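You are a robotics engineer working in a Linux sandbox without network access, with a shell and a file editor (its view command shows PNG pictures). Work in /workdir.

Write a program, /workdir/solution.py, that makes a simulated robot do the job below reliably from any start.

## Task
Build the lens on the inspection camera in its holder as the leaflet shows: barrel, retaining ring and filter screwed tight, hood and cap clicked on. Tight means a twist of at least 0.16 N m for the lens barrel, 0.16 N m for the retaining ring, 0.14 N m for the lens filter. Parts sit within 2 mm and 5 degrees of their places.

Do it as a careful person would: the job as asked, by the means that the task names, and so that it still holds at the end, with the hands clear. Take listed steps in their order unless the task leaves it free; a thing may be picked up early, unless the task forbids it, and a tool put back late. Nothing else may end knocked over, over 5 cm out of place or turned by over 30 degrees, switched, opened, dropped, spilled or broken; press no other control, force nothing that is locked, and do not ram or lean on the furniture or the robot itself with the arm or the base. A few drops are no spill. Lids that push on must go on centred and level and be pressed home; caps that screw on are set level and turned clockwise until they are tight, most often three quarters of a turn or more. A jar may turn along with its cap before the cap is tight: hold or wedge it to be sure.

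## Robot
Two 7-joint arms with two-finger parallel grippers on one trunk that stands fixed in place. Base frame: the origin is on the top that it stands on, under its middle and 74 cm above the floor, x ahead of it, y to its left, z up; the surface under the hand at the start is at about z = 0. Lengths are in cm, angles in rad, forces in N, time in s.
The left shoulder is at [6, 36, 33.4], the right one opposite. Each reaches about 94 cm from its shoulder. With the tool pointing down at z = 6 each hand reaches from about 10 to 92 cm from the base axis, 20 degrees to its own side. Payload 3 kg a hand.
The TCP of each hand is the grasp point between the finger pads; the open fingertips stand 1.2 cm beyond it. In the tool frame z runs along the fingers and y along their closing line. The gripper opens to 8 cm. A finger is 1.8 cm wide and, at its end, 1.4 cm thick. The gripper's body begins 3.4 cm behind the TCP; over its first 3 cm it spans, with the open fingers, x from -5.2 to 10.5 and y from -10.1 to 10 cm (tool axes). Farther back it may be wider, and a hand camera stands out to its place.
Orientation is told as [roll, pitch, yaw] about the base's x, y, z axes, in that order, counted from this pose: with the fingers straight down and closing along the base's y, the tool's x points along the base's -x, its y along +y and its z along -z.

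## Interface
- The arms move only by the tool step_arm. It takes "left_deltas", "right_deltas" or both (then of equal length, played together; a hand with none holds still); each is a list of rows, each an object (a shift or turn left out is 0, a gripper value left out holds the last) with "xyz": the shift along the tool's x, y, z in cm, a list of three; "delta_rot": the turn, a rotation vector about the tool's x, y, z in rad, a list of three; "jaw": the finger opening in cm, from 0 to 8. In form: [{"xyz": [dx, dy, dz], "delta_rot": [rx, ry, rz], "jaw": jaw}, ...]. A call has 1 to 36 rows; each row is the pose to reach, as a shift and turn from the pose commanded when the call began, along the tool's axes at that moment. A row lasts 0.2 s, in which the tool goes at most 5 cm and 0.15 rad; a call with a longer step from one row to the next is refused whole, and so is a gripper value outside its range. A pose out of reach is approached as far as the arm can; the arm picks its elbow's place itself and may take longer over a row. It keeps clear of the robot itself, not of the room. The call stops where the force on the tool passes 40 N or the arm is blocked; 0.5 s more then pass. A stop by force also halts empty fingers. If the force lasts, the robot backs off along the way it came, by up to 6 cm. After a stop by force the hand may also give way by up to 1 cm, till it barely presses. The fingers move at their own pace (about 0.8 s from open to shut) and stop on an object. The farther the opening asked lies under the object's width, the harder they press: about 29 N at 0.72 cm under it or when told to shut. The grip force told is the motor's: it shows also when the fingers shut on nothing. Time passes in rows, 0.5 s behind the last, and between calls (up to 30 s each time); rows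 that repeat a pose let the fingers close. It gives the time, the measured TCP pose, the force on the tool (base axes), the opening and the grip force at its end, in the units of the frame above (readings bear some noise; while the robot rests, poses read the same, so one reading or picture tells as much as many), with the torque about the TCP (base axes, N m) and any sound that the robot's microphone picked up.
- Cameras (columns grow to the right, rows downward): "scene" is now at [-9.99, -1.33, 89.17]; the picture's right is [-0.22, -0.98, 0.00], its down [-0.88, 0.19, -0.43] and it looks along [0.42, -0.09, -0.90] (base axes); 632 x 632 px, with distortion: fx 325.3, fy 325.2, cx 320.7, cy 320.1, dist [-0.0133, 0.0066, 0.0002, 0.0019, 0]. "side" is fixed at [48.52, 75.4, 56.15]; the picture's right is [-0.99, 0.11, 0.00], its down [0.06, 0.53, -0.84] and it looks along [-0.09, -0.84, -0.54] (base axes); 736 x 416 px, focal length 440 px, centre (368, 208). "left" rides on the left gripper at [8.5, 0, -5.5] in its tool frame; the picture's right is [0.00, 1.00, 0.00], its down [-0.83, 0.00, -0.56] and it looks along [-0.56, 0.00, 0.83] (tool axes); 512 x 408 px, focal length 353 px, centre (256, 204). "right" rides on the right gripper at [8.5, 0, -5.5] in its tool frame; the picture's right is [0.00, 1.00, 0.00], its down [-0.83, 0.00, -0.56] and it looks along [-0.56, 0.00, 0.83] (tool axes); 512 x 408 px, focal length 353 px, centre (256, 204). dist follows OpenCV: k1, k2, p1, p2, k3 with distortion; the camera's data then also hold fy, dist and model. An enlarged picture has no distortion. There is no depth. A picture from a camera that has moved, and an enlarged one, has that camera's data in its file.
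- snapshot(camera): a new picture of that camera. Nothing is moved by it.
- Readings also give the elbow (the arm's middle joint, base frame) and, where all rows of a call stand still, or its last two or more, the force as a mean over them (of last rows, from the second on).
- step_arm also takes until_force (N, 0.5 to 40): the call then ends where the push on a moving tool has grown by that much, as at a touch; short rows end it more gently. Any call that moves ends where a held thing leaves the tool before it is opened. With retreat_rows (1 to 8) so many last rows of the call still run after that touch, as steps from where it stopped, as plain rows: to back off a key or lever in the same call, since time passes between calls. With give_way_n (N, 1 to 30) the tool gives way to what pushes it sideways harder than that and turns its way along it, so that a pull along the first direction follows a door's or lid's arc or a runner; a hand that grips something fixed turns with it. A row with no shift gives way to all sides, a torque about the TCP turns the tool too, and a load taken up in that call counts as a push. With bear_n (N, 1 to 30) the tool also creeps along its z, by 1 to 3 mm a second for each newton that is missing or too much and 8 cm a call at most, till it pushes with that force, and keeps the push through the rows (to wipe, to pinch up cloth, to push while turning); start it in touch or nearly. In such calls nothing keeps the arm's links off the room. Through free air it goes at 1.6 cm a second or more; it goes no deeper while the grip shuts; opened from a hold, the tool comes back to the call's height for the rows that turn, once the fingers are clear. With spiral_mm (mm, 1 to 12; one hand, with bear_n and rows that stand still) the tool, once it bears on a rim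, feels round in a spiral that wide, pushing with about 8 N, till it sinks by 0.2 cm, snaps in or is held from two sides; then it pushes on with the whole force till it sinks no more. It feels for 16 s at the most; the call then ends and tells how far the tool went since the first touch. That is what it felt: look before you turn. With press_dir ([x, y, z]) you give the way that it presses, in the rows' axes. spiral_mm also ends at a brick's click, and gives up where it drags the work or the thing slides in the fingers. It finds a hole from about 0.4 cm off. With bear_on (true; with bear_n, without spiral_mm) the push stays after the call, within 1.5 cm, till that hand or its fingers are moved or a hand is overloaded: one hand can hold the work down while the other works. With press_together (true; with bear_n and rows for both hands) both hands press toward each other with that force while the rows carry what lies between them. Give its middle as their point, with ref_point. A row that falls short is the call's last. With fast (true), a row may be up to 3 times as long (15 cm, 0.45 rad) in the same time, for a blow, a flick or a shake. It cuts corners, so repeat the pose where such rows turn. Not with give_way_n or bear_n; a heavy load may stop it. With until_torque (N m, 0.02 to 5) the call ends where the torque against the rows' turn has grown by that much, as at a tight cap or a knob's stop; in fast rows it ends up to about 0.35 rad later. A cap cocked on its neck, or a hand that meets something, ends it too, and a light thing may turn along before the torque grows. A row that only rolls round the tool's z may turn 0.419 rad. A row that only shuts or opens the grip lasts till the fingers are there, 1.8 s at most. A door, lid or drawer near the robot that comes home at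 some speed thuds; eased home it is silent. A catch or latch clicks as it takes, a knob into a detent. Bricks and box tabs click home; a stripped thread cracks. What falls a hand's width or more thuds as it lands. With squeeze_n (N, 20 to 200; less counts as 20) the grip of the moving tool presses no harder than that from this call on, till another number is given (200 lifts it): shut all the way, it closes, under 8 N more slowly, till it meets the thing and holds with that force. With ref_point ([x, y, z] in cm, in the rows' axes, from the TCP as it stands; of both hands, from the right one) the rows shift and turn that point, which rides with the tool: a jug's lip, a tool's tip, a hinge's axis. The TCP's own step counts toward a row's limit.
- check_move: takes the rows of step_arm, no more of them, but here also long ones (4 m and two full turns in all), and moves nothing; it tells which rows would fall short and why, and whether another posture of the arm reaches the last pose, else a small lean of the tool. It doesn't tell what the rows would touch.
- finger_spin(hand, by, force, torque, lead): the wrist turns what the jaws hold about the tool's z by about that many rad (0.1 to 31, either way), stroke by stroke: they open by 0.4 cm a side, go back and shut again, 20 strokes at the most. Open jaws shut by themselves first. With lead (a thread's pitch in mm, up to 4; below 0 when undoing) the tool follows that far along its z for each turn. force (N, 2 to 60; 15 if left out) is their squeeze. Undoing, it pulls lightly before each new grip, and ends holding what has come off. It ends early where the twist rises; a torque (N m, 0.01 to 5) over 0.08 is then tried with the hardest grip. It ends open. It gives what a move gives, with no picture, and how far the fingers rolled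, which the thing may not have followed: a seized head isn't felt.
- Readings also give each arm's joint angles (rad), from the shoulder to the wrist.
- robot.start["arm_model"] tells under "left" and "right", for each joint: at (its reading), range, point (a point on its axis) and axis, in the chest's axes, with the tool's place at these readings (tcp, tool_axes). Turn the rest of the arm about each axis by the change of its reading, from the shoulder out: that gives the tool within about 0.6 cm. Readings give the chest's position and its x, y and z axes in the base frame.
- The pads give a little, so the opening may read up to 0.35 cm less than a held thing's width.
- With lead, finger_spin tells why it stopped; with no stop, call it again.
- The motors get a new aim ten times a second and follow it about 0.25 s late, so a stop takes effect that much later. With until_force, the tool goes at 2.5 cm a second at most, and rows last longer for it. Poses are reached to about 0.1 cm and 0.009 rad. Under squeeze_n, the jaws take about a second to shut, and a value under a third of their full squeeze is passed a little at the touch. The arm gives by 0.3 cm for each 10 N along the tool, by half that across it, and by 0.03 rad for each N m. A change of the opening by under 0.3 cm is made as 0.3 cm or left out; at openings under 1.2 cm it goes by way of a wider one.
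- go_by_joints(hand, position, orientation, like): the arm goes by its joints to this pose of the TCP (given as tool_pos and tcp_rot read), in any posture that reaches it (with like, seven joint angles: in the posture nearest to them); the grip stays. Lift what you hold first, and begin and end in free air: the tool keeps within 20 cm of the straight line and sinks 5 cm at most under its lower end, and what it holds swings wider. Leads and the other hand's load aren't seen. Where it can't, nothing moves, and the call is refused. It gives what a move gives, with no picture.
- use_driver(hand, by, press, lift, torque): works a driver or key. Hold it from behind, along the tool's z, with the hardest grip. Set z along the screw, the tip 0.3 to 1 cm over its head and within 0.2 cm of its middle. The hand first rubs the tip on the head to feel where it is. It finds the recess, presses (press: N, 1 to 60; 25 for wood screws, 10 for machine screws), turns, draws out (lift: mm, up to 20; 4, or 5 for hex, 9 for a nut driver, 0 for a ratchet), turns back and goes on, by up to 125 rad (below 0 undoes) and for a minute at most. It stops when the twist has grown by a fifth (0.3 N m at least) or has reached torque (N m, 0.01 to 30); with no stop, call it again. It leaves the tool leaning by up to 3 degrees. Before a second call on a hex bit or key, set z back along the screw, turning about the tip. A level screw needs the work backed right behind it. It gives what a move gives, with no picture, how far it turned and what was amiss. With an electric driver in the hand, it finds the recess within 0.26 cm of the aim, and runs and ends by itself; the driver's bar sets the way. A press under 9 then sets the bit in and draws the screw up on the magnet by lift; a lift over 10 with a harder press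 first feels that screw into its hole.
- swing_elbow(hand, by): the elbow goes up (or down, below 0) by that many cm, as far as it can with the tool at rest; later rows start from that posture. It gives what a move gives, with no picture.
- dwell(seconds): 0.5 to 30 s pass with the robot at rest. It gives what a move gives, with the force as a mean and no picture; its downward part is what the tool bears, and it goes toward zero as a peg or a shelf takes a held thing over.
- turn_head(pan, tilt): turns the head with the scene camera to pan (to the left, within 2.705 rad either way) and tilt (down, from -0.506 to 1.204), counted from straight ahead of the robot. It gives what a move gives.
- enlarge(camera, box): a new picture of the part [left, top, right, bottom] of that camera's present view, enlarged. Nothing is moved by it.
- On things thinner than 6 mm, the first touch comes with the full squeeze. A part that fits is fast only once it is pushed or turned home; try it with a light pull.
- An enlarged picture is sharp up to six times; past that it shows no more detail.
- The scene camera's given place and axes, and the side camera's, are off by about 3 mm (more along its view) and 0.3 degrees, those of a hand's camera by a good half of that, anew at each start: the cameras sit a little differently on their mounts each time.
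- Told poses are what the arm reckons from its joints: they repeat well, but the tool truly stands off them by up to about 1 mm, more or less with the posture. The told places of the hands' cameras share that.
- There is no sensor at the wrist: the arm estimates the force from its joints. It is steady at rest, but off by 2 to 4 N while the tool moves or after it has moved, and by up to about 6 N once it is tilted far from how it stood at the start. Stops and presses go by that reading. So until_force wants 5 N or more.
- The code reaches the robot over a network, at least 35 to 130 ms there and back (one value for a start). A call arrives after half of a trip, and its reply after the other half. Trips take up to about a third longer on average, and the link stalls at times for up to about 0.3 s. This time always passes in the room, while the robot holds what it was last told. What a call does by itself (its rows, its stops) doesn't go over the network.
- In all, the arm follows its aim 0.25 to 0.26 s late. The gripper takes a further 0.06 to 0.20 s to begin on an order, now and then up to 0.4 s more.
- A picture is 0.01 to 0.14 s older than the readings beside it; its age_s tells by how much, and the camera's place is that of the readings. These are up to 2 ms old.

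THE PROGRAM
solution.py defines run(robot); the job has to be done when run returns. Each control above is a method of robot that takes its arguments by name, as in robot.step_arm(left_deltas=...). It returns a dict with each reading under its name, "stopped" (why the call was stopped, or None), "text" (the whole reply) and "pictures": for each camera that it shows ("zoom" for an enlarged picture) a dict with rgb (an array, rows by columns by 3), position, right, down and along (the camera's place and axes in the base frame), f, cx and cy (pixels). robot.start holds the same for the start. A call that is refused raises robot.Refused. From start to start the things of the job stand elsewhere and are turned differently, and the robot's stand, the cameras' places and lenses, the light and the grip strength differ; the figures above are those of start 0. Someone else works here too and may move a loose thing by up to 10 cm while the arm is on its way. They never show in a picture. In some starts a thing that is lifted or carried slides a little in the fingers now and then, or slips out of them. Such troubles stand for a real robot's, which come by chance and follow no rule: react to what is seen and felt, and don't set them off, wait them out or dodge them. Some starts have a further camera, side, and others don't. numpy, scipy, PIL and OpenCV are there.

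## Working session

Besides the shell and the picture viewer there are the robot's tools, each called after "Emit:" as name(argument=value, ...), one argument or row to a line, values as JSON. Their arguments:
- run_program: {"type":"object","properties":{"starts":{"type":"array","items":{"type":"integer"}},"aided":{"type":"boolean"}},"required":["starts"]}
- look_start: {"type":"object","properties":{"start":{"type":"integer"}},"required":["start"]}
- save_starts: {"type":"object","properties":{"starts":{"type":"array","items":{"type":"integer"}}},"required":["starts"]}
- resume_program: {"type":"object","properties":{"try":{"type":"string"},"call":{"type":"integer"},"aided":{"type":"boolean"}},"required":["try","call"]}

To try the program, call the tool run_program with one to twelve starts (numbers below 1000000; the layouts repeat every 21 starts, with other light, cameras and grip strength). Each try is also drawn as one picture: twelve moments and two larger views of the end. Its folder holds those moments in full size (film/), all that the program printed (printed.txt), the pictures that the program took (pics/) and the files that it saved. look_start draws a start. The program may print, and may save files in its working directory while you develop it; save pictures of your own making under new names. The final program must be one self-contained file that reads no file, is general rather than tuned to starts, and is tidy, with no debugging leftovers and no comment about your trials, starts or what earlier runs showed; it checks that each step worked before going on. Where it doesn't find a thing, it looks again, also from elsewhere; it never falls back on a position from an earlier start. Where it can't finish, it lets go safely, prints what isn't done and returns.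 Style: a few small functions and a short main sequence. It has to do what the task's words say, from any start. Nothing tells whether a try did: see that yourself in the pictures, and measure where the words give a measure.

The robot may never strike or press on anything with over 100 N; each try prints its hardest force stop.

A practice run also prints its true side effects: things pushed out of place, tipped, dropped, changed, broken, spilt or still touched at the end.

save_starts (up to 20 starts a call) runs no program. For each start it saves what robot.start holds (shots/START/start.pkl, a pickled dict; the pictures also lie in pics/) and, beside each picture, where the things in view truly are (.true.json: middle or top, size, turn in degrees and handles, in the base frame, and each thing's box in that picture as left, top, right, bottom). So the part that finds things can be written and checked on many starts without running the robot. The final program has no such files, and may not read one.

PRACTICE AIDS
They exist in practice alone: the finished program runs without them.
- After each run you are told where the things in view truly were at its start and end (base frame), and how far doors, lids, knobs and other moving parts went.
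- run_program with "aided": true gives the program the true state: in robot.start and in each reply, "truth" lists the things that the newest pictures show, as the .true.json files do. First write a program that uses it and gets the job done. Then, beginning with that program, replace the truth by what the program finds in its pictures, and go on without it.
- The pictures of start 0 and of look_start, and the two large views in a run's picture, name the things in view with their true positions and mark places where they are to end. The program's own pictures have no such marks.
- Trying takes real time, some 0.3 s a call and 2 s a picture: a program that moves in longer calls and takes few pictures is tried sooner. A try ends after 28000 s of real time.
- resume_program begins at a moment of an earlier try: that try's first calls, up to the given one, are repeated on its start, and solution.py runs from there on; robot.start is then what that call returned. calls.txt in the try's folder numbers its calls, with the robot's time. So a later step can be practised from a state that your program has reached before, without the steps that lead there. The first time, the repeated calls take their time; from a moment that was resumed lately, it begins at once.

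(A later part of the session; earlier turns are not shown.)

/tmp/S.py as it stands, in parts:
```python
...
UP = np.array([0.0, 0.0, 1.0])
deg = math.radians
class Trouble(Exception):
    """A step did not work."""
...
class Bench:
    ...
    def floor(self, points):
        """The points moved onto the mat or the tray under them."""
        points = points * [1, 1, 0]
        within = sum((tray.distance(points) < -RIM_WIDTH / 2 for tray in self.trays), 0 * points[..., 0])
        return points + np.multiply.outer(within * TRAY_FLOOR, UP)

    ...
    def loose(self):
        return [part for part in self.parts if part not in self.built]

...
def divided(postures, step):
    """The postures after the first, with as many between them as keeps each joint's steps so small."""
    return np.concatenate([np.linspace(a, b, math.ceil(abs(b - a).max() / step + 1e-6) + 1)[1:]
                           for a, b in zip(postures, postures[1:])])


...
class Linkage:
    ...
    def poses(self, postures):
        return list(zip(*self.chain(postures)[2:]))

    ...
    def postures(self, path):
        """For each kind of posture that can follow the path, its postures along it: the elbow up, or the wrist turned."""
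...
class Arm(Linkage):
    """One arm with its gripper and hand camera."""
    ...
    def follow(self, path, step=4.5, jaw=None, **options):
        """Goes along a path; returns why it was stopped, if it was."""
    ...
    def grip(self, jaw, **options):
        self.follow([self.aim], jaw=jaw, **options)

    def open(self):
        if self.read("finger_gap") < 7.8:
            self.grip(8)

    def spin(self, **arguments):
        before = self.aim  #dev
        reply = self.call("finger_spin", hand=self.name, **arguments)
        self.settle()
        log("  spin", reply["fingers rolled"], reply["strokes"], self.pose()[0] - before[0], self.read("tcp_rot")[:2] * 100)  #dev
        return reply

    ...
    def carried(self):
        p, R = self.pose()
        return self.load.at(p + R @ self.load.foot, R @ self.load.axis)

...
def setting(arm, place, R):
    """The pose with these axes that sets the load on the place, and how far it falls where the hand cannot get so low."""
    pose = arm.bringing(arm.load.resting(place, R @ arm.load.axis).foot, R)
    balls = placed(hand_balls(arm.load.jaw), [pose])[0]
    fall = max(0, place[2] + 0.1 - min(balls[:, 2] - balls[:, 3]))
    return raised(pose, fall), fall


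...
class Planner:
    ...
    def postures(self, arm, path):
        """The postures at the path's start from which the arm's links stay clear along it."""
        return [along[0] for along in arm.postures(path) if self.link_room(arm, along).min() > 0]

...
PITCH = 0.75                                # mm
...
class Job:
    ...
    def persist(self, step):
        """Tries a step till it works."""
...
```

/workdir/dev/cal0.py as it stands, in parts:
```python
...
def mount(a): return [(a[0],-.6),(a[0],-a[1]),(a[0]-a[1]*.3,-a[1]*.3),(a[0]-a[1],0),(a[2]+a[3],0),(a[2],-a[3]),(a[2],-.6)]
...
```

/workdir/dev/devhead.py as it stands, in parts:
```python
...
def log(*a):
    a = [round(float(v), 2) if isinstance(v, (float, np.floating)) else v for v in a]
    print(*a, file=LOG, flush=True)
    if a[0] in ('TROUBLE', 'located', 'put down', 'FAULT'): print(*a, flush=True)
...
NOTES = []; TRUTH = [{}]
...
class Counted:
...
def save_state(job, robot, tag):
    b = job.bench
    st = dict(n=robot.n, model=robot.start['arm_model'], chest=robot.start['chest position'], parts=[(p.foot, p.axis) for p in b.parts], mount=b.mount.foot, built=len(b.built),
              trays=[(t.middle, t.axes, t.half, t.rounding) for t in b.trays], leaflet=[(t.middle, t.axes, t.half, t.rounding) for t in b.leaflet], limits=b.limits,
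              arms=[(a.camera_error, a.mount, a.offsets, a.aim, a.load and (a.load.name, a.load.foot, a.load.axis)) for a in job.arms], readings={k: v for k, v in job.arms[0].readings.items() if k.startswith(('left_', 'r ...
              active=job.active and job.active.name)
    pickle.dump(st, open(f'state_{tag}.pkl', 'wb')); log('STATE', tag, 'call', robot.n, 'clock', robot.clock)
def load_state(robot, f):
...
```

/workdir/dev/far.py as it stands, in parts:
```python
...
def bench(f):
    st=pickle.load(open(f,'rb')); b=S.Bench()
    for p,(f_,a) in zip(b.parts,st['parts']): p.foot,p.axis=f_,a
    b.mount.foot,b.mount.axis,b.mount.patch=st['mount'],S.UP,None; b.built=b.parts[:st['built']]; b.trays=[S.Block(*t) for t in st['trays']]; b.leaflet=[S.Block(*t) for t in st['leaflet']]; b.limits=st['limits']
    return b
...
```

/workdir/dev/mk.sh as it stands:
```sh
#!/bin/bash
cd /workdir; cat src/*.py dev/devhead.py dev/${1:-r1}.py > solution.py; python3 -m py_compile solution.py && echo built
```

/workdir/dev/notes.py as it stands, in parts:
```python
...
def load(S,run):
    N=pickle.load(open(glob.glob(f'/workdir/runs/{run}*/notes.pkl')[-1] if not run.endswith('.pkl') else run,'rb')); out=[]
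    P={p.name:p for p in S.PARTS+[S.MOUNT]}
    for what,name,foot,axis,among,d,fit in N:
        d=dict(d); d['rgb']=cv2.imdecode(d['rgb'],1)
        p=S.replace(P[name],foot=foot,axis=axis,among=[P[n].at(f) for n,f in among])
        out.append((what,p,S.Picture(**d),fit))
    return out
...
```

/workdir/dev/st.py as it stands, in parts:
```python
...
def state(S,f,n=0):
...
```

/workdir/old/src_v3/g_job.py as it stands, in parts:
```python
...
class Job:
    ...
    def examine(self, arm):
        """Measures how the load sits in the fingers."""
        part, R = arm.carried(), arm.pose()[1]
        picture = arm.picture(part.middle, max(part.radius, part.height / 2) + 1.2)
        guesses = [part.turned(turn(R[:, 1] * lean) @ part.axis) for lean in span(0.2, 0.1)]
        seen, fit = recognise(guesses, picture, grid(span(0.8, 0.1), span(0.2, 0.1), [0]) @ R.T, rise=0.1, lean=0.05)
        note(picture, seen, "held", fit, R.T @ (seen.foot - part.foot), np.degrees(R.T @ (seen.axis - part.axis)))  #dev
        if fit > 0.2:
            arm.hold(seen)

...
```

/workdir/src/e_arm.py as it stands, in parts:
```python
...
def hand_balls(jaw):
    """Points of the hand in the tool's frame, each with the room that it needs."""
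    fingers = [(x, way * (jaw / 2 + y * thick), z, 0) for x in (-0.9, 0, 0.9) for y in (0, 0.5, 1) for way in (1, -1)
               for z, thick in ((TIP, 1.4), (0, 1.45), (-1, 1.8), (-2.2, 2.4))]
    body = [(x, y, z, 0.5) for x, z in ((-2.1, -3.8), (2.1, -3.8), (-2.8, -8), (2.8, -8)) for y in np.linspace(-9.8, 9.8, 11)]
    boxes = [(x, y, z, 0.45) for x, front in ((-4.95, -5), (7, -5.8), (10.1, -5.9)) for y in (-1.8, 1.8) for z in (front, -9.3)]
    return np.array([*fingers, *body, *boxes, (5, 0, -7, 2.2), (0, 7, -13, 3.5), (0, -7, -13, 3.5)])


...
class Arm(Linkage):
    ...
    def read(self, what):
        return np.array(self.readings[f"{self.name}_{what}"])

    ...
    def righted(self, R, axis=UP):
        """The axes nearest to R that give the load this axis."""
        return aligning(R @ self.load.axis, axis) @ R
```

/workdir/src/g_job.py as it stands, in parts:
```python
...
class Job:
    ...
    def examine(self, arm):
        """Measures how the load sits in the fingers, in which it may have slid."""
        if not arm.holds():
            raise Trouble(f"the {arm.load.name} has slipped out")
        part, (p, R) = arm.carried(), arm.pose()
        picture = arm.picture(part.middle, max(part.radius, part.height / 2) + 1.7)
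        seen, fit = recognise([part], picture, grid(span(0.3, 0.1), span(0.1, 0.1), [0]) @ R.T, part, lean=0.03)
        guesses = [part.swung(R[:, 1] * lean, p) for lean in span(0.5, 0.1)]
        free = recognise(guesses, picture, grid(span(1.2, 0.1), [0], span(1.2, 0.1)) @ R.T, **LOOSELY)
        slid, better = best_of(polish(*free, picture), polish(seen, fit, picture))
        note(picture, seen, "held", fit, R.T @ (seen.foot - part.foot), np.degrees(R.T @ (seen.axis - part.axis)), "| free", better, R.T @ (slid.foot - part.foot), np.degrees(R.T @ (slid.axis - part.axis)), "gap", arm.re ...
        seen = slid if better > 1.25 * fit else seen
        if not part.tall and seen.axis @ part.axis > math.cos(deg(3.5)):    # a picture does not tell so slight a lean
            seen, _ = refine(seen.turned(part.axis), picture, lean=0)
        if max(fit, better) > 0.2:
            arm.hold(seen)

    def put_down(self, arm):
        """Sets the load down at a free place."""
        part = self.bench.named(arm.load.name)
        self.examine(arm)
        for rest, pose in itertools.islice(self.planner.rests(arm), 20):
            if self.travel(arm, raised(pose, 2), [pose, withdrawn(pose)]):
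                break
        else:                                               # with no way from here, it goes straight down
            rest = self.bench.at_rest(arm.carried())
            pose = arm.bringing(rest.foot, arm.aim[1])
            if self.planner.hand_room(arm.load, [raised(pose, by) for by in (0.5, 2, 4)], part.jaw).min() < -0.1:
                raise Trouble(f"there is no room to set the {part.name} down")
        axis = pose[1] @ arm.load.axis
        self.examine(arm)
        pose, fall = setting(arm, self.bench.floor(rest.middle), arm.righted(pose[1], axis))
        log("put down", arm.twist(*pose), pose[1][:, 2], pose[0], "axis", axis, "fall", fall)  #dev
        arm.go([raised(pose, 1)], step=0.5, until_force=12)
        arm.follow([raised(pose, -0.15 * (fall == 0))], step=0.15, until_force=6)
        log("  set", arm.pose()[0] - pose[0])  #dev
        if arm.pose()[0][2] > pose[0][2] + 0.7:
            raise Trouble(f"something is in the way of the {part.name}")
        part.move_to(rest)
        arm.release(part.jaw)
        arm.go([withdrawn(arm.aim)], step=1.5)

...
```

View /workdir/out/n1.png

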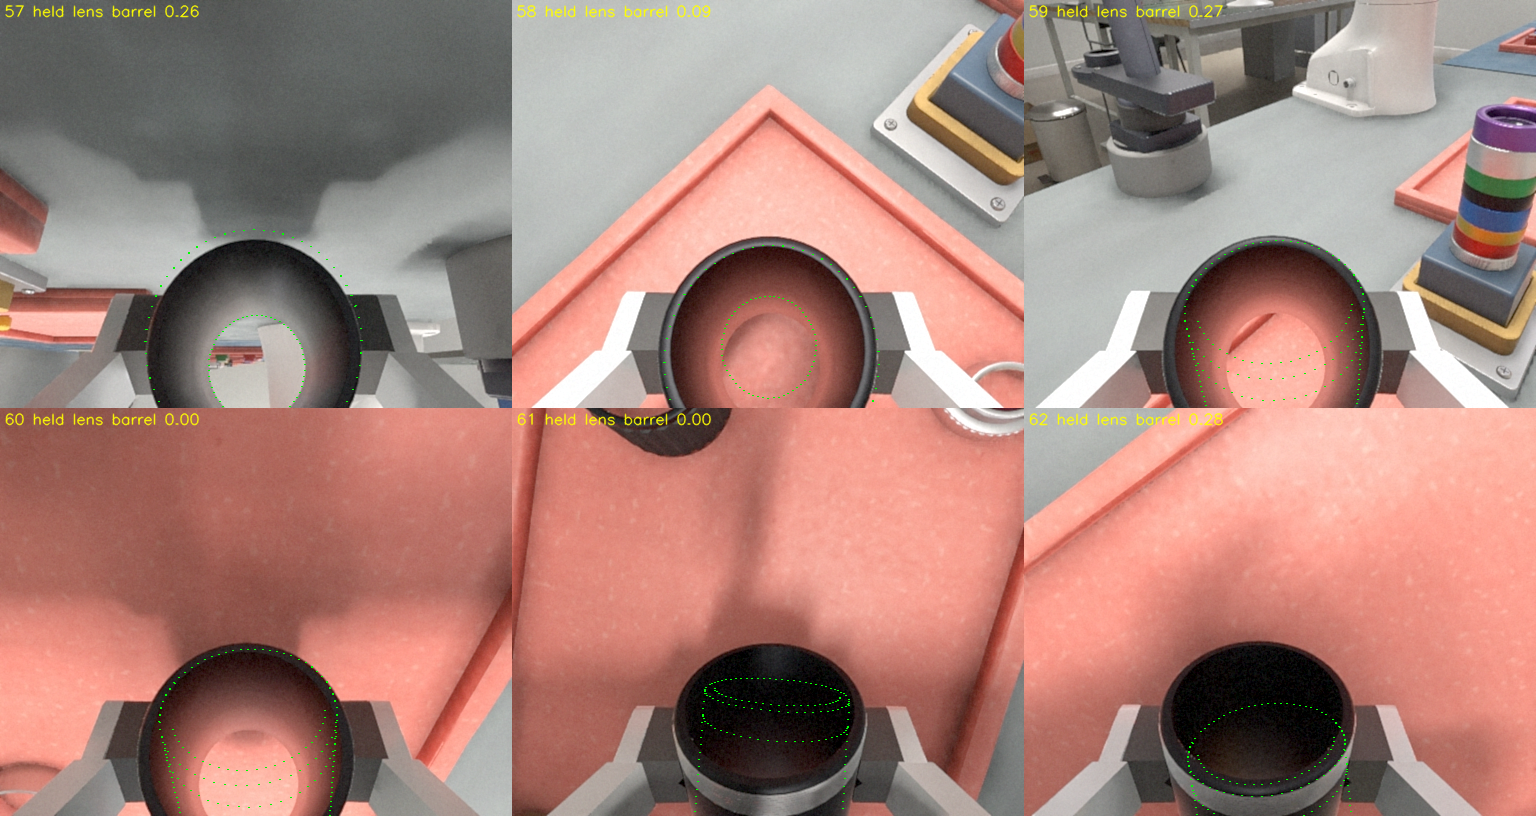

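```bash
cd /workdir && cat > dev/t61.py <<'EOF'
import re,glob,numpy as np
for f in sorted(glob.glob('/workdir/runs/04[0-9]*/log.txt')):
    for l in open(f):
        m=re.match(r'\s+\[(\d+)\] held (.*?) ([\d.]+) \[(.*?)\] \[(.*?)\] \| free ([\d.]+) \[(.*?)\] \[(.*?)\] gap ([\d.]+)(.*)',l)
        if not m: continue
        fit,fr=float(m[3]),float(m[6]); sh=np.array(m[7].split(),float); ro=np.array(m[8].split(),float)
        if fr>1.25*fit and (np.linalg.norm(ro)>5 or np.linalg.norm(sh)>0.6) or (m[2]=='lens barrel' and fit<0.35):
            print(f.split('/')[-2],m[1],m[2],fit,fr,sh,ro,m[10][:90])
EOF
python3 dev/t61.py
```

```text
040_start0 52 third lens cell 0.45 0.6 [-0.17  0.05  0.67] [-38.61  -5.37  12.89]  | true [20.6, 11.6] [1.7, 6.5] 57 seen [20.42 11.54] 5.27
040_start0 53 third lens cell 0.24 0.48 [-0.53  0.28  0.68] [-33.65  -3.7  -13.12]  | true [29.9, 14.1] [1.2, 6.1] 86 seen [30.12 14.06] 4.14
040_start0 57 third lens cell 0.47 0.67 [-0.67  0.08  0.44] [ 4.27 -0.14 -2.92]  | true [32.0, 13.9] [3.4, 7.7] 90 seen [32.17 13.98] 4.89
041_start23 61 lens barrel 0.08 0.23 [ 0.5  -0.19 -2.87] [13.14 -0.9  26.28]  | true [39.9, -7.0] [2.5, 8.4] 92 seen [39.93 -6.7 ] 6.04
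041_start23 62 lens barrel 0.04 0.28 [0.09 0.15 2.14] [-11.19   1.27 -19.2 ]  | true [36.0, -13.6] [0.6, 10.2] 141 seen [ 35.93 -13.96] 10.94
041_start23 63 lens barrel 0.31 0.36 [-0.43  0.01  1.27] [ -3.     0.46 -14.74]  | true [36.4, -13.7] [3.5, 13.1] 157 seen [ 36.17 -13.85] 12.88
041_start23 64 lens barrel 0.29 0.34 [-0.45  0.02  1.27] [ -3.18  -0.93 -15.28]  | true [34.4, -17.8] [1.6, 8.7] 76 seen [ 33.97 -18.02] 5.23
041_start23 65 lens barrel 0.3 0.34 [-0.37  0.05  1.21] [ -3.19  -1.31 -15.04]  | true [34.4, -17.8] [3.4, 10.4] 76 seen [ 33.97 -18.01] 6.91
041_start23 66 lens barrel 0.28 0.35 [-0.33 -0.07  1.16] [ -3.09   0.49 -14.54]  | true [32.3, -21.7] [1.7, 8.7] 76 seen [ 31.97 -22.07] 5.25
041_start23 67 lens barrel 0.27 0.34 [-0.31 -0.05  1.12] [ -3.05   0.39 -13.8 ]  | true [32.2, -21.7] [3.4, 10.4] 76 seen [ 32.09 -21.8 ] 7.06
041_start23 68 lens barrel 0.32 0.34 [-0.02 -0.    0.03] [-0.1  -0.17 -1.15]  | true [36.0, -12.1] [2.6, 7.9] 91 seen [ 36.02 -11.96] 5.23
042_start25 71 iris ring 0.35 0.55 [ 0.1  -0.03 -0.  ] [-6.78  0.14  0.15]  | true [30.8, -2.8] [14.6, 17.0] 8 seen [30.87 -2.77] 15.09
042_start26 34 third lens cell 0.39 0.5 [-0.4   0.07  0.34] [ 4.5  -2.87  0.27]  | true [28.6, 3.2] [10.6, 12.0] 0 seen [28.5   3.47] 10.61
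044_start29 20 short spacer 0.38 0.51 [-0.74  0.2   0.68] [ 3.97 -2.63 -1.59]  | true [14.1, 2.0] [1.9, 3.1] 0 seen [14.07  2.03] 1.89
045_start34 101 dust cap 0.67 0.88 [-0.38  0.01  0.05] [12.17 -0.75 15.54]  | true [34.0, 24.0] [2.8, 4.1] 0 seen [34.02 24.06] 2.76
045_start35 53 lens barrel 0.34 0.35 [-0.23 -0.01  0.45] [ 1.05  0.03 -3.69]  | true [15.5, -19.5] [1.5, 7.7] 93 seen [ 15.56 -19.48] 4.91
045_start35 54 lens barrel 0.31 0.39 [-0.12 -0.12  0.23] [ 0.34  0.96 -1.07]  | true [29.9, -18.0] [1.9, 7.9] 92 seen [ 30.   -17.98] 5.14
045_start36 54 lens barrel 0.06 0.26 [-0.08  0.07  0.71] [-0.01 -1.76 -3.18]  | true [30.0, 3.9] [2.4, 7.6] 93 seen [30.1   3.94] 5.25
045_start36 59 lens barrel 0.02 0.44 [-0.16  0.03  0.  ] [ 3.36  0.19 -2.66]  | true [29.9, 4.1] [2.7, 8.3] 92 seen [30.12  4.06] 5.54
046_start35 50 lens barrel 0.34 0.41 [-0.19 -0.2   0.28] [ 0.36  1.63 -1.26]  | true [15.5, -19.6] [1.5, 7.7] 92 seen [ 15.58 -19.57] 4.96
046_start35 51 lens barrel 0.34 0.43 [-0.2   0.06  0.24] [ 0.31 -0.25 -0.96]  | true [34.0, -28.0] [2.0, 8.0] 91 seen [ 34.04 -27.93] 5.18
046_start37 54 lens barrel 0.34 0.45 [0.   0.02 0.25] [-0.2   0.2  -2.98]  | true [52.2, -33.9] [2.0, 6.7] 90 seen [ 52.02 -33.98] 4.38
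046_start39 57 lens barrel 0.26 0.57 [ 0.37 -0.16  0.71] [-3.11  1.06 -5.21]  | true [14.5, -5.4] [2.1, 7.3] 92 seen [14.5 -5.5] 4.88
046_start39 58 lens barrel 0.09 0.33 [-2.15  0.44 -3.62] [ 9.42 -3.14 37.14]  | true [30.2, -14.2] [2.6, 11.4] 6 seen [ 30.08 -14.11] 2.6
046_start39 59 lens barrel 0.27 0.29 [0.4  0.98 0.77] [ -1.15 -10.32  -8.17]  | true [29.7, -13.7] [5.3, 14.8] 33 seen [ 30.12 -13.9 ] 4.67
046_start39 60 lens barrel 0.0 0.33 [ 0.74 -0.85 -2.85] [-11.11   7.36  29.35]  | true [30.4, -19.1] [0.8, 8.8] 63 seen [ 29.97 -18.02] 5.37
046_start39 61 lens barrel 0.0 0.29 [-1.43  1.53  0.35] [  6.42 -10.63 -11.58]  | true [30.1, -19.0] [2.4, 10.2] 66 seen [ 29.98 -17.88] 6.75
046_start39 62 lens barrel 0.28 0.5 [ 1.64 -1.34  2.45] [  4.93   8.46 -22.36]  | true [31.8, -21.3] [1.4, 8.7] 71 seen [ 33.96 -22.  ] 5.22
046_start40 57 lens barrel 0.31 0.51 [-0.02  0.05  0.04] [-0.1  -0.7  -0.43]  | true [37.8, -46.2] [2.2, 7.3] 92 seen [ 37.87 -46.25] 4.86
046_start40 58 lens barrel 0.07 0.42 [ 0.06 -0.25  0.32] [-0.62  2.23 -2.39]  | true [36.0, -47.9] [2.1, 10.3] 0 seen [ 36.03 -47.95] 2.06
046_start41 31 second lens cell 0.53 0.81 [-0.44  0.05 -0.12] [10.82 -2.68 13.23]  | true [23.0, 36.4] [2.5, 4.1] 0 seen [23.04 36.46] 2.48
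```

```bash
cd /workdir && cp -r src old/src_v9 && python3 - <<'EOF'
import re
p='src/e_arm.py'; s=open(p).read()
old="for y in (-1.8, 1.8) for z in (front, -9.3)]"
assert old in s
s=s.replace(old,"for y in (-1.8, 0, 1.8) for z in (front, -9.3)]")
open(p,'w').write(s)
p='src/g_job.py'; s=open(p).read()
old="""        seen = slid if better > 1.25 * fit else seen
"""
new="""        doubt = fit * np.linalg.norm(slid.axis - part.axis) + 0.08 * np.linalg.norm(slid.foot - part.foot)
        if better > 1.25 * fit + doubt:                     # the greater the change, the plainer it has to show
            seen, fit = slid, better
"""
assert old in s; s=s.replace(old,new)
old="        if max(fit, better) > 0.2:\n"
assert old in s; s=s.replace(old,"        if fit > 0.2:\n")
old="""        self.examine(arm)
        pose, fall = setting(arm, self.bench.floor(rest.middle), arm.righted(pose[1], axis))
"""
new="""        self.examine(arm)
        if pose[1] @ arm.load.axis @ axis < math.cos(deg(15)):
            raise Trouble(f"the {part.name} has turned in the fingers")
        pose, fall = setting(arm, self.bench.floor(rest.middle), arm.righted(pose[1], axis))
"""
assert old in s; s=s.replace(old,new)
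open(p,'w').write(s)
EOF
cat dev/r2.py; nproc; free -g
```

```text
def tumble(job, name, how):
    """practice only: leaves a part lying, upside down or on a tray's rim"""
    b = job.bench; part = b.named(name); log('FAULT', name, how)
    if how == 'rim':
        arm, awk = job.take(part)
        spots = [t.middle + t.axes @ (np.array([k * 4, way * (t.half[1] + off), 0]) if t.half[0] > t.half[1] else np.array([way * (t.half[0] + off), k * 4, 0])) for t in b.trays for k in (0, 1, -1, 2, -2) for way in (1, -1) for off in [0.6 if part.radius < 2 else -2.1]]
        for s in spots:
            if min(apart(s, p.middle) for p in b.loose() if p.foot is not None) > 8 and apart(s, b.mount.foot) > 15:
                if job.travel(arm, arm.bringing(s * [1, 1, 0] + 3.5 * UP, arm.righted(arm.facing(s)))): break
        arm.go([raised(arm.aim, -1.7)]); part.move_to(part.at(s * [1, 1, 0] + UP)); arm.release(8); arm.rise(5)
        return
    job.inspect = lambda arm, part, pose: pose; job.examine = lambda arm: None
    try:
        part.move_to(part.turned(-UP))
        for _ in range(4):
            job.put_down(job.take(part)[0])
            if standing(part) or how == 'lying' and abs(part.axis[2]) < 0.7: break
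    finally:
        del job.inspect, job.examine


FAULTS = [('rear lens cell', 'over'), ('short spacer', 'lying'), ('third lens cell', 'rim'), ('lens filter', 'over'), ('lens hood', 'lying'), ('dust cap', 'over'), ('retaining ring', 'rim'), ('focus ring', 'lying')]


def run(robot):
    robot = Counted(robot); t0 = time.time()
    job = load_state(robot, '/workdir/dev/state.pkl') if robot.start['clock'] > 1 else Job(robot)
    try:
        if job.bench.mount.foot is None:
            job.persist(job.survey); save_state(job, robot, 0)
            for name, how in FAULTS:
                try: job.clear_off(); tumble(job, name, how)
                except Trouble as t: log('FAULT', 'failed', t)
            job.clear_off(); save_state(job, robot, 'tumbled')
        places = {name: job.bench.named(name).foot for name, _ in FAULTS}
        for name, _ in FAULTS: job.bench.named(name).move_to(None)
        job.locate(); save_state(job, robot, 'located')
        while job.bench.loose():
            job.persist(job.build_next); save_state(job, robot, len(job.bench.built))
    except Trouble as trouble:
        print("GAVE UP", trouble)
    finally:
        save_state(job, robot, 'end')
        pickle.dump(NOTES, open('notes.pkl', 'wb'))
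    job.persist(job.park)
    print("END calls", robot.n, "real", round(time.time() - t0), "cpu", round(time.process_time()))
2
               total        used        free      shared  buff/cache   available
Mem:               3           0           3           0           0           3
Swap:              0           0           0
```

```bash
cd /workdir && cat > dev/t62.py <<'EOF'
import re,glob,numpy as np
n=0
for f in sorted(glob.glob('/workdir/runs/04[0-9]*/log.txt')):
    for l in open(f):
        m=re.match(r'\s+\[(\d+)\] held (.*?) ([\d.]+) \[(.*?)\] \[(.*?)\] \| free ([\d.]+) \[(.*?)\] \[(.*?)\] gap ([\d.]+)(.*)',l)
        if not m: continue
        n+=1
        fit,fr=float(m[3]),float(m[6]); sh=np.array(m[7].split(),float); ro=np.array(m[8].split(),float)
        old=fr>1.25*fit; new=fr>1.25*fit+fit*np.radians(np.linalg.norm(ro))+0.08*np.linalg.norm(sh)
        if old and m[2]!='lens barrel': print('OK ' if new else 'REJ',f.split('/')[-2],m[1],m[2],fit,fr,sh,ro,m[10][:90])
print(n)
EOF
python3 dev/t62.py; grep -h "slipped\|has slid" runs/0[34]*/log.txt | sort | uniq -c
```

```text
OK  040_start0 20 rear lens cell 0.41 0.63 [-0.37 -0.06  0.37] [ 1.4  -0.75 -0.91]  | true [49.5, 32.2] [2.5, 3.9] 179 seen [49.7  32.22] 3.79
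OK  040_start0 21 rear lens cell 0.57 0.8 [ 0.31  0.06 -0.37] [-1.69  1.02  1.09]  | true [50.0, 31.9] [2.2, 6.3] 92 seen [50.05 32.03] 3.7
OK  040_start0 33 short spacer 0.44 0.66 [ 0.37  0.   -0.19] [ 0.92  0.93 -1.56]  | true [33.7, 14.3] [3.1, 6.9] 90 seen [33.69 14.31] 4.8
REJ 040_start0 52 third lens cell 0.45 0.6 [-0.17  0.05  0.67] [-38.61  -5.37  12.89]  | true [20.6, 11.6] [1.7, 6.5] 57 seen [20.42 11.54] 5.27
REJ 040_start0 53 third lens cell 0.24 0.48 [-0.53  0.28  0.68] [-33.65  -3.7  -13.12]  | true [29.9, 14.1] [1.2, 6.1] 86 seen [30.12 14.06] 4.14
REJ 040_start0 57 third lens cell 0.47 0.67 [-0.67  0.08  0.44] [ 4.27 -0.14 -2.92]  | true [32.0, 13.9] [3.4, 7.7] 90 seen [32.17 13.98] 4.89
OK  040_start0 64 third lens cell 0.46 0.64 [-0.36  0.03  0.32] [ 0.34 -0.35  0.  ]  | true [33.4, -17.6] [10.6, 12.0] 180 seen [ 33.17 -17.25] 10.56
OK  041_start23 80 iris ring 0.36 0.56 [-0.22 -0.09  0.17] [2.24 0.79 0.04]  | true [34.0, 3.5] [14.1, 15.6] 0 seen [34.01  3.46] 14.16
OK  041_start23 114 dust cap 0.42 0.61 [-0.09 -0.    0.17] [ 0.05 -0.01 -0.  ]  | true [33.3, 11.5] [18.0, 19.3] 0 seen [33.2  11.59] 18.17
OK  042_start25 40 aperture stop 0.54 0.71 [-0.02  0.04  0.36] [0.23 0.12 0.  ]  | true [35.2, -5.2] [9.3, 10.6] 0 seen [34.89 -4.96] 9.63
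OK  042_start25 71 iris ring 0.35 0.55 [ 0.1  -0.03 -0.  ] [-6.78  0.14  0.15]  | true [30.8, -2.8] [14.6, 17.0] 8 seen [30.87 -2.77] 15.09
REJ 042_start26 19 short spacer 0.39 0.51 [-0.23  0.02  0.19] [ 2.44 -1.58  0.09]  | true [28.6, 3.1] [7.7, 8.9] 0 seen [28.59  3.18] 7.69
REJ 042_start26 34 third lens cell 0.39 0.5 [-0.4   0.07  0.34] [ 4.5  -2.87  0.27]  | true [28.6, 3.2] [10.6, 12.0] 0 seen [28.5   3.47] 10.61
OK  042_start26 41 long spacer 0.22 0.6 [ 0.16 -0.    0.27] [-1.41  0.01  0.01]  | true [26.2, 2.3] [11.2, 13.1] 1 seen [26.16  2.6 ] 11.54
OK  042_start26 46 front lens cell 0.37 0.53 [-0.04  0.   -0.01] [ 1.26 -0.37  0.02]  | true [28.6, 3.1] [13.0, 14.6] 0 seen [28.52  3.12] 13.03
REJ 044_start29 20 short spacer 0.38 0.51 [-0.74  0.2   0.68] [ 3.97 -2.63 -1.59]  | true [14.1, 2.0] [1.9, 3.1] 0 seen [14.07  2.03] 1.89
OK  044_start31 136 lens filter 0.31 0.57 [-0.07 -0.01  0.08] [1.37 0.61 0.02]  | true [33.7, 1.3] [15.1, 16.5] 0 seen [33.71  1.26] 15.11
REJ 045_start34 101 dust cap 0.67 0.88 [-0.38  0.01  0.05] [12.17 -0.75 15.54]  | true [34.0, 24.0] [2.8, 4.1] 0 seen [34.02 24.06] 2.76
OK  045_start34 103 dust cap 0.53 0.88 [-0.06  0.02 -0.14] [0.85 0.4  1.65]  | true [34.1, 24.3] [2.5, 5.8] 20 seen [34.05 24.15] 3.41
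REJ 045_start35 20 short spacer 0.61 0.78 [-0.2  -0.02  0.17] [ 1.96 -0.75  2.31]  | true [34.0, 24.1] [2.7, 3.9] 0 seen [34.08 23.98] 2.64
OK  046_start37 38 third lens cell 0.55 0.73 [-0.01 -0.06  0.2 ] [-0.24 -0.17  0.  ]  | true [34.0, 3.5] [10.4, 11.8] 0 seen [33.89  3.74] 10.6
OK  046_start40 33 aperture stop 0.36 0.59 [-0.04 -0.04  0.1 ] [-0.24  0.58  0.16]  | true [18.5, 28.3] [2.5, 3.8] 0 seen [18.33 28.41] 2.47
REJ 046_start41 23 short spacer 0.48 0.61 [-0.34  0.1   0.19] [ 2.09 -1.56 -0.9 ]  | true [31.8, 13.8] [2.9, 4.1] 0 seen [32.1  14.09] 2.81
REJ 046_start41 31 second lens cell 0.53 0.81 [-0.44  0.05 -0.12] [10.82 -2.68 13.23]  | true [23.0, 36.4] [2.5, 4.1] 0 seen [23.04 36.46] 2.48
OK  046_start41 69 iris ring 0.39 0.58 [-0.03 -0.01  0.11] [ 0.06  0.22 -0.01]  | true [23.4, -35.2] [3.3, 4.7] 0 seen [ 23.56 -35.2 ] 3.33
512
```

```bash
cd /workdir && ls dev | tr '\n' ' '; echo; grep -l FAULT runs/*/log.txt; grep -h "FAULT" runs/*/log.txt | head -40; grep -h TROUBLE runs/04*/log.txt | sed 's/TROUBLE [0-9]* //' | cut -c1-100 | sort | uniq -c | sort -rn
```

```text
cal0.py data.py dbg.py devhead.py e1.py e10.py e11.py e2.py e3.py e4.py e5.py e6.py e7.py e8.py e9.py fake.py far.py final.sh fit0.py lay.pkl lay.py lib0.py mk.sh mkD.py mont.py notes.py off.py off2.py orth0.py r1.py r2.py refit.py sect.py shape0.py shape1.py showD.py st.py state.pkl state_barrel.pkl t1.py t10.py t11.py t12.py t13.py t14.py t15.py t16.py t17.py t18.py t19.py t2.py t20.py t21.py t22.py t23.py t24.py t25.py t26.py t27.py t28.py t29.py t3.py t30.py t31.py t32.py t33.py t34.py t35.py t36.py t37.py t38.py t39.py t4.py t40.py t41.py t42.py t43.py t44.py t45.py t46.py t47.py t48.py t49.py t5.py t6.py t60.py t61.py t62.py t7.py t8.py t9.py truth.pkl util.py zooms.pkl 
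runs/040_start0/log.txt
FAULT rear lens cell over
FAULT short spacer lying
FAULT third lens cell rim
FAULT lens filter over
FAULT failed there is no room to set the lens filter down
FAULT lens hood lying
FAULT dust cap over
FAULT retaining ring rim
FAULT focus ring lying
FAULT failed something bars the way to the focus ring
     12 Trouble('the lens barrel is not where it was')
      8 the long spacer does not go in
      8 Trouble('the right arm has no way out')
      5 Trouble('the lens barrel did not go home')
      5 Trouble("the right arm was stopped: stopped (right hand): the arm was blocked (arm near the robot's 
      4 the scale ring is not as it was
      4 the left arm was stopped: stopped (left hand): the held thing left the tool; the commanded pose is n
      2 the scale ring is out of reach
      2 the long spacer is not as it was
      2 the lens is out of reach
      2 something is in the way of the lens barrel
      2 Trouble('the short spacer is not where it was')
      2 Trouble('the lens barrel cannot be taken from above')
      2 Trouble('something bars the way to the iris ring')
      1 the scale ring did not go home
      1 the right hand did not arrive: stopped in row 3 (right hand): the arm was blocked (hand on something
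      1 the right arm was stopped: stopped (right hand): the held thing left the tool; the commanded pose is
      1 the lens hood is not where it was
      1 the iris ring does not go in
      1 the fingers missed the scale ring
      1 the fingers missed the long spacer
      1 the aperture stop is not where it was
      1 Trouble('the third lens cell is not where it was')
      1 Trouble('the short spacer cannot be taken from above')
      1 Trouble('the second lens cell is not where it was')
      1 Trouble('the right arm was stopped: stopped (right hand): the held thing left the tool; the commande
      1 Trouble('the dust cap is not where it was')
      1 Trouble('the aperture stop is not where it was')
      1 Trouble('something is in the way of the lens barrel')
      1 Trouble('something is in the way of the dust cap')
      1 Trouble('something bars the way to the short spacer')
      1 Trouble("the right hand did not arrive: stopped in row 5 (right hand): the force on the tool changed
```

```bash
cd /workdir && grep -l "held thing left" runs/*/log.txt; for f in $(grep -l "held thing left" runs/04*/log.txt); do echo == $f; grep -n -B6 -A6 "TROUBLE.*held thing left" $f | cut -c1-220; tail -1 $(dirname $f)/printed.txt; done | head -150
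```

```text
runs/041_start21/log.txt
runs/041_start23/log.txt
runs/042_start25/log.txt
runs/044_start29/log.txt
== runs/041_start21/log.txt
17-take rear lens cell left twist -0.08 z [ 0.  0. -1.] jaw 4.8 awkward 0.0 [48.81 31.95  1.8 ]
18-  [12] inspect rear lens cell 0.79 [-0.01 -0.1   0.  ] [0. 0. 1.] | true [48.9, 31.8] [0.0, 1.4] 0 seen [48.8  31.85] 0.0
19-  [13] inspect rear lens cell 0.78 [-0.   -0.03  0.  ] [0. 0. 1.] | true [48.9, 31.8] [0.0, 1.4] 0 seen [48.8  31.82] 0.0
20-  down [-0.07 -0.01 -0.04]
21-  gap 3.32 23.6
22-   ! 209 go_by_joints stopped (left hand): the held thing left the tool; the commanded pose is now the measured one
23:TROUBLE 209 the left arm was stopped: stopped (left hand): the held thing left the tool; the commanded pose is now the measured one
24-located 46 [] [('rear lens cell', array([50.55, 24.08,  0.7 ]), array([0., 0., 1.]), np.float64(0.8))]
25-take rear lens cell left twist -0.09 z [ 0.  0. -1.] jaw 4.8 awkward 0.0 [50.55 24.08  1.8 ]
26-  [14] inspect rear lens cell 0.82 [ 0.03 -0.02  0.  ] [0. 0. 1.] | true [50.6, 24.0] [0.0, 1.4] 0 seen [50.58 24.06] 0.0
27-  [15] inspect rear lens cell 0.75 [ 0.01 -0.02  0.  ] [0. 0. 1.] | true [50.6, 24.0] [0.0, 1.4] 0 seen [50.59 24.04] 0.0
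28-  down [-0.02  0.03 -0.  ]
29-  gap 3.28 23.2
30-   ~ 322 heard: thud
31-   ! 322 go_by_joints stopped (left hand): the held thing left the tool; the commanded pose is now the measured one
32:TROUBLE 322 the left arm was stopped: stopped (left hand): the held thing left the tool; the commanded pose is now the measured one
33-located 47 [] [('rear lens cell', array([50.39, 23.7 ,  0.7 ]), array([0., 0., 1.]), np.float64(0.8))]
34-take rear lens cell left twist 1.67 z [ 0.  0. -1.] jaw 4.8 awkward 0.0 [50.39 23.7   1.8 ]
35-  [16] inspect rear lens cell 0.82 [ 0.03 -0.03  0.  ] [0. 0. 1.] | true [50.5, 23.7] [0.0, 1.4] 0 seen [50.42 23.68] 0.0
36-  [17] inspect rear lens cell 0.71 [0.   0.04 0.  ] [0. 0. 1.] | true [50.5, 23.7] [0.0, 1.4] 0 seen [50.43 23.72] 0.0
37-  down [-0.   -0.02 -0.  ]
38-  gap 3.32 24.0
--
163-  [73] inspect scale ring 0.63 [0.19 0.14 0.  ] [0. 0. 1.] | true [25.5, -50.3] [0.8, 2.0] 0 seen [ 25.47 -50.35] 0.8
164-  [74] inspect scale ring 0.36 [ 0.01 -0.01  0.  ] [0. 0. 1.] | true [25.5, -50.3] [0.8, 2.0] 0 seen [ 25.48 -50.35] 0.8
165-  down [-0.02 -0.01 -0.03]
166-  gap 4.56 23.9
167-  [75] held scale ring 0.68 [ 0.   -0.01 -0.  ] [0.93 0.1  0.01] | free 0.7 [ 0.   -0.01 -0.01] [0.91 0.09 0.01] gap 4.56 | true [25.5, -50.3] [3.3, 4.5] 0 seen [ 25.46 -50.35] 3.31
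168-   ! 893 go_by_joints stopped (right hand): the held thing left the tool; the commanded pose is now the measured one
169:TROUBLE 893 the right arm was stopped: stopped (right hand): the held thing left the tool; the commanded pose is now the measured one
170-located 39 [] [('scale ring', array([ 46.46, -67.65,   2.35]), array([ 0.96,  0.28, -0.  ]), np.float64(0.78))]
171-TROUBLE 982 the scale ring is out of reach
172-TROUBLE 982 the scale ring is out of reach
173-located 33 [] [('scale ring', array([ 27.39, -52.29,   2.87]), array([-0.  , -0.72,  0.69]), np.float64(0.68))]
174-take scale ring right twist 0.92 z [ 0.    0.37 -0.93] jaw 5.4 awkward 3.06 [ 27.39 -52.28   2.86]
175-  [76] inspect scale ring 0.06 [ 0.01 -0.03 -0.  ] [-0.01 -0.72  0.7 ] | true [31.9, -47.5] [0.8, 2.0] 0 seen [ 27.39 -52.32] 2.46
END calls 1437 real 3427 cpu 1575
== runs/041_start23/log.txt
85-take long spacer left twist 0.01 z [ 0.  0. -1.] jaw 4.8 awkward 0.0 [50.29 35.57  1.8 ]
86-  [41] inspect long spacer 0.69 [0.3  0.21 0.  ] [0. 0. 1.] | true [50.6, 35.7] [0.0, 1.8] 0 seen [50.59 35.78] 0.0
87-  [42] inspect long spacer 0.66 [ 0.03 -0.01  0.  ] [0. 0. 1.] | true [50.6, 35.7] [0.0, 1.8] 0 seen [50.62 35.76] 0.0
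88-  down [ 0.01 -0.   -0.01]
89-  gap 3.34 24.3
90-   ! 389 go_by_joints stopped (left hand): the held thing left the tool; the commanded pose is now the measured one
91:TROUBLE 389 the left arm was stopped: stopped (left hand): the held thing left the tool; the commanded pose is now the measured one
92-located 43 [] [('long spacer', array([36.06, 37.85,  2.5 ]), array([-0.07,  1.  ,  0.  ]), np.float64(0.66))]
93-take long spacer left twist -1.56 z [ 0.03 -0.5  -0.87] jaw 4.8 awkward 2.13 [36.06 37.83  2.5 ]
94-  [43] inspect long spacer 0.02 [0.02 0.02 0.  ] [-0.09  1.   -0.  ] | true [47.8, 20.9] [0.0, 1.8] 0 seen [36.06 37.88] 2.5
95-TROUBLE 491 the long spacer is not as it was
96-located 36 [] [('long spacer', array([47.87, 20.92,  0.9 ]), array([0., 0., 1.]), np.float64(0.62))]
97-take long spacer left twist 0.35 z [ 0.17  0.   -0.98] jaw 4.8 awkward 3.35 [47.87 20.92  1.79]
END calls 1050 real 2917 cpu 661
== runs/042_start25/log.txt
62-take aperture stop left twist -0.85 z [ 0.  0. -1.] jaw 4.8 awkward 0.0 [56.  26.   1.8]
63-  [31] inspect aperture stop 0.57 [-0.04 -0.05  0.  ] [0. 0. 1.] | true [56.0, 26.0] [0.0, 1.3] 0 seen [55.96 25.95] 0.0
64-  [32] inspect aperture stop 0.6 [0.03 0.04 0.  ] [0. 0. 1.] | true [56.0, 26.0] [0.0, 1.3] 0 seen [56.   25.99] 0.0
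65-  down [-0.04  0.01  0.02]
66-  gap 3.33 22.4
67-   ! 330 go_by_joints stopped (left hand): the held thing left the tool; the commanded pose is now the measured one
68:TROUBLE 330 the left arm was stopped: stopped (left hand): the held thing left the tool; the commanded pose is now the measured one
69-located 39 [] [('aperture stop', array([ 48.12, -33.16,   1.7 ]), array([0.74, 0.67, 0.  ]), np.float64(0.65))]
70-take lens barrel right twist -0.58 z [ 0.  0. -1.] jaw 6.18 awkward 5.97 [ 50.84 -30.84   2.24]
71-  [33] inspect lens barrel 0.57 [0.01 0.12 0.  ] [ 0.77  0.63 -0.04] | true [50.9, -30.8] [-0.3, 4.8] 93 seen [ 50.88 -30.75] 2.43
72-  [34] inspect lens barrel 0.61 [ 0.02 -0.02 -0.  ] [ 0.77  0.64 -0.04] | true [50.9, -30.8] [-0.3, 4.8] 93 seen [ 50.9  -30.76] 2.43
73-  down [ 0.04 -0.05 -0.04]
74-  gap 4.03 22.8
END calls 1181 real 3018 cpu 795
== runs/044_start29/log.txt
111-  [51] inspect lens barrel 0.4 [-0.08  0.15  0.  ] [ 0.    1.   -0.04] | true [14.7, -47.5] [-0.3, 4.8] 93 seen [ 14.73 -47.45] 2.43
112-  [52] inspect lens barrel 0.48 [-0.02  0.    0.  ] [ 0.    1.   -0.04] | true [14.7, -47.5] [-0.3, 4.8] 93 seen [ 14.71 -47.44] 2.43
113-  down [-0.01 -0.03  0.04]
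114-  gap 4.03 26.5
115-  [53] held lens barrel 0.61 [-0.02  0.    0.03] [ 0.11 -0.17  0.33] | free 0.61 [-0.02  0.    0.03] [ 0.11 -0.18  0.33] gap 4.03 | true [14.7, -47.4] [2.2, 7.3] 93 seen [ 14.69 -47.4 ] 4.94
116-   ! 442 go_by_joints stopped (right hand): the held thing left the tool; the commanded pose is now the measured one
117:TROUBLE 442 Trouble('the right arm was stopped: stopped (right hand): the held thing left the tool; the commanded pose is now the measured one')
118-located 29 ['lens barrel'] []
119-  [54] seat lens barrel 0.06 [-0.35  0.27 -0.05] [ 0.03 -0.37] | true [6.7, -67.7] [-1.0, 5.5] 93 seen [ 30.31 -12.54] 4.65
120-  [55] seat lens barrel 0.02 [-0.31  0.06  0.21] [-0.03 -0.02] | true [6.7, -67.7] [-1.0, 5.5] 93 seen [ 30.34 -12.73] 4.91
121-  [56] seat lens barrel 0.0 [0. 0. 0.] [0. 0.] | true [6.7, -67.7] [-1.0, 5.5] 93 seen [ 30.65 -12.79] 4.7
122-TROUBLE 534 Trouble('the lens barrel did not go home')
123-located 25 ['lens barrel'] []
<run_path>.Trouble: the right arm has no way out
```

```bash
cd /workdir && cat > dev/r3.py <<'EOF'


RNG = [None]; DROPS = [0]
_swing = Arm.swing
def swing(self, postures, goal):
    """practice only: drops the load on the way now and then"""
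    rng = RNG[0]
    if self.load and DROPS[0] < 4 and rng.random() < 0.18:
        segs = [divided([a, b], 0.05) for a, b in zip(postures, postures[1:])]
        dense = [(i, q) for i, s in enumerate(segs) for q in s]
        if len(dense) > 8:
            k = int(rng.integers(2, len(dense) - 4)); i, q = dense[k]
            if not _swing(self, [*postures[:i + 1], q], self.poses(q[None])[0]): return False
            DROPS[0] += 1; log('FAULT', 'drop', self.load.name, self.carried().middle, self.carried().axis)
            self.follow(self.poses(np.array([d[1] for d in dense[k + 1:k + 4]])), jaw=float(min(8, self.read('finger_gap') + 2)))
            self.grip(0)
            raise Trouble('dropped (injected)')
    return _swing(self, postures, goal)
Arm.swing = swing
_tight = ended_tight; SPOIL = [0]
def ended_tight(stopped):
    if _tight(stopped):
        SPOIL[0] -= 1
        if SPOIL[0] == -1: log('FAULT', 'not tight'); raise Loose
    return _tight(stopped)
class Loose(Exception): pass
_screw = Job.screw
def screw(self, arm, part):
    try: return _screw(self, arm, part)
    except Loose:
        r = arm.spin(by=-31, lead=-PITCH); log('FAULT', r['text'][:600].replace('\n', ' | ')); return False
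Job.screw = screw


def run(robot):
    robot = Counted(robot); t0 = time.time()
    RNG[0] = np.random.default_rng(int(robot.start['pictures']['scene']['rgb'].sum())); SPOIL[0] = int(RNG[0].integers(3))
    job = load_state(robot, '/workdir/dev/state.pkl') if robot.start['clock'] > 1 else Job(robot)
    try:
        if job.bench.mount.foot is None:
            job.persist(job.survey); save_state(job, robot, 0)
        while job.bench.loose():
            job.persist(job.build_next); save_state(job, robot, len(job.bench.built))
    except Trouble as trouble:
        print("GAVE UP", trouble)
    finally:
        save_state(job, robot, 'end')
        pickle.dump(NOTES, open('notes.pkl', 'wb'))
    try: job.persist(job.park)
    except Trouble as trouble: print("NO PARK", trouble)
    print("END calls", robot.n, "real", round(time.time() - t0), "cpu", round(time.process_time()))
EOF
dev/mk.sh r3; python3 -c "
import pickle; s=pickle.load(open('shots/0/start.pkl','rb')); print(s['pictures'].keys())"
```

```text
built
dict_keys(['scene', 'right', 'left', 'side'])
```

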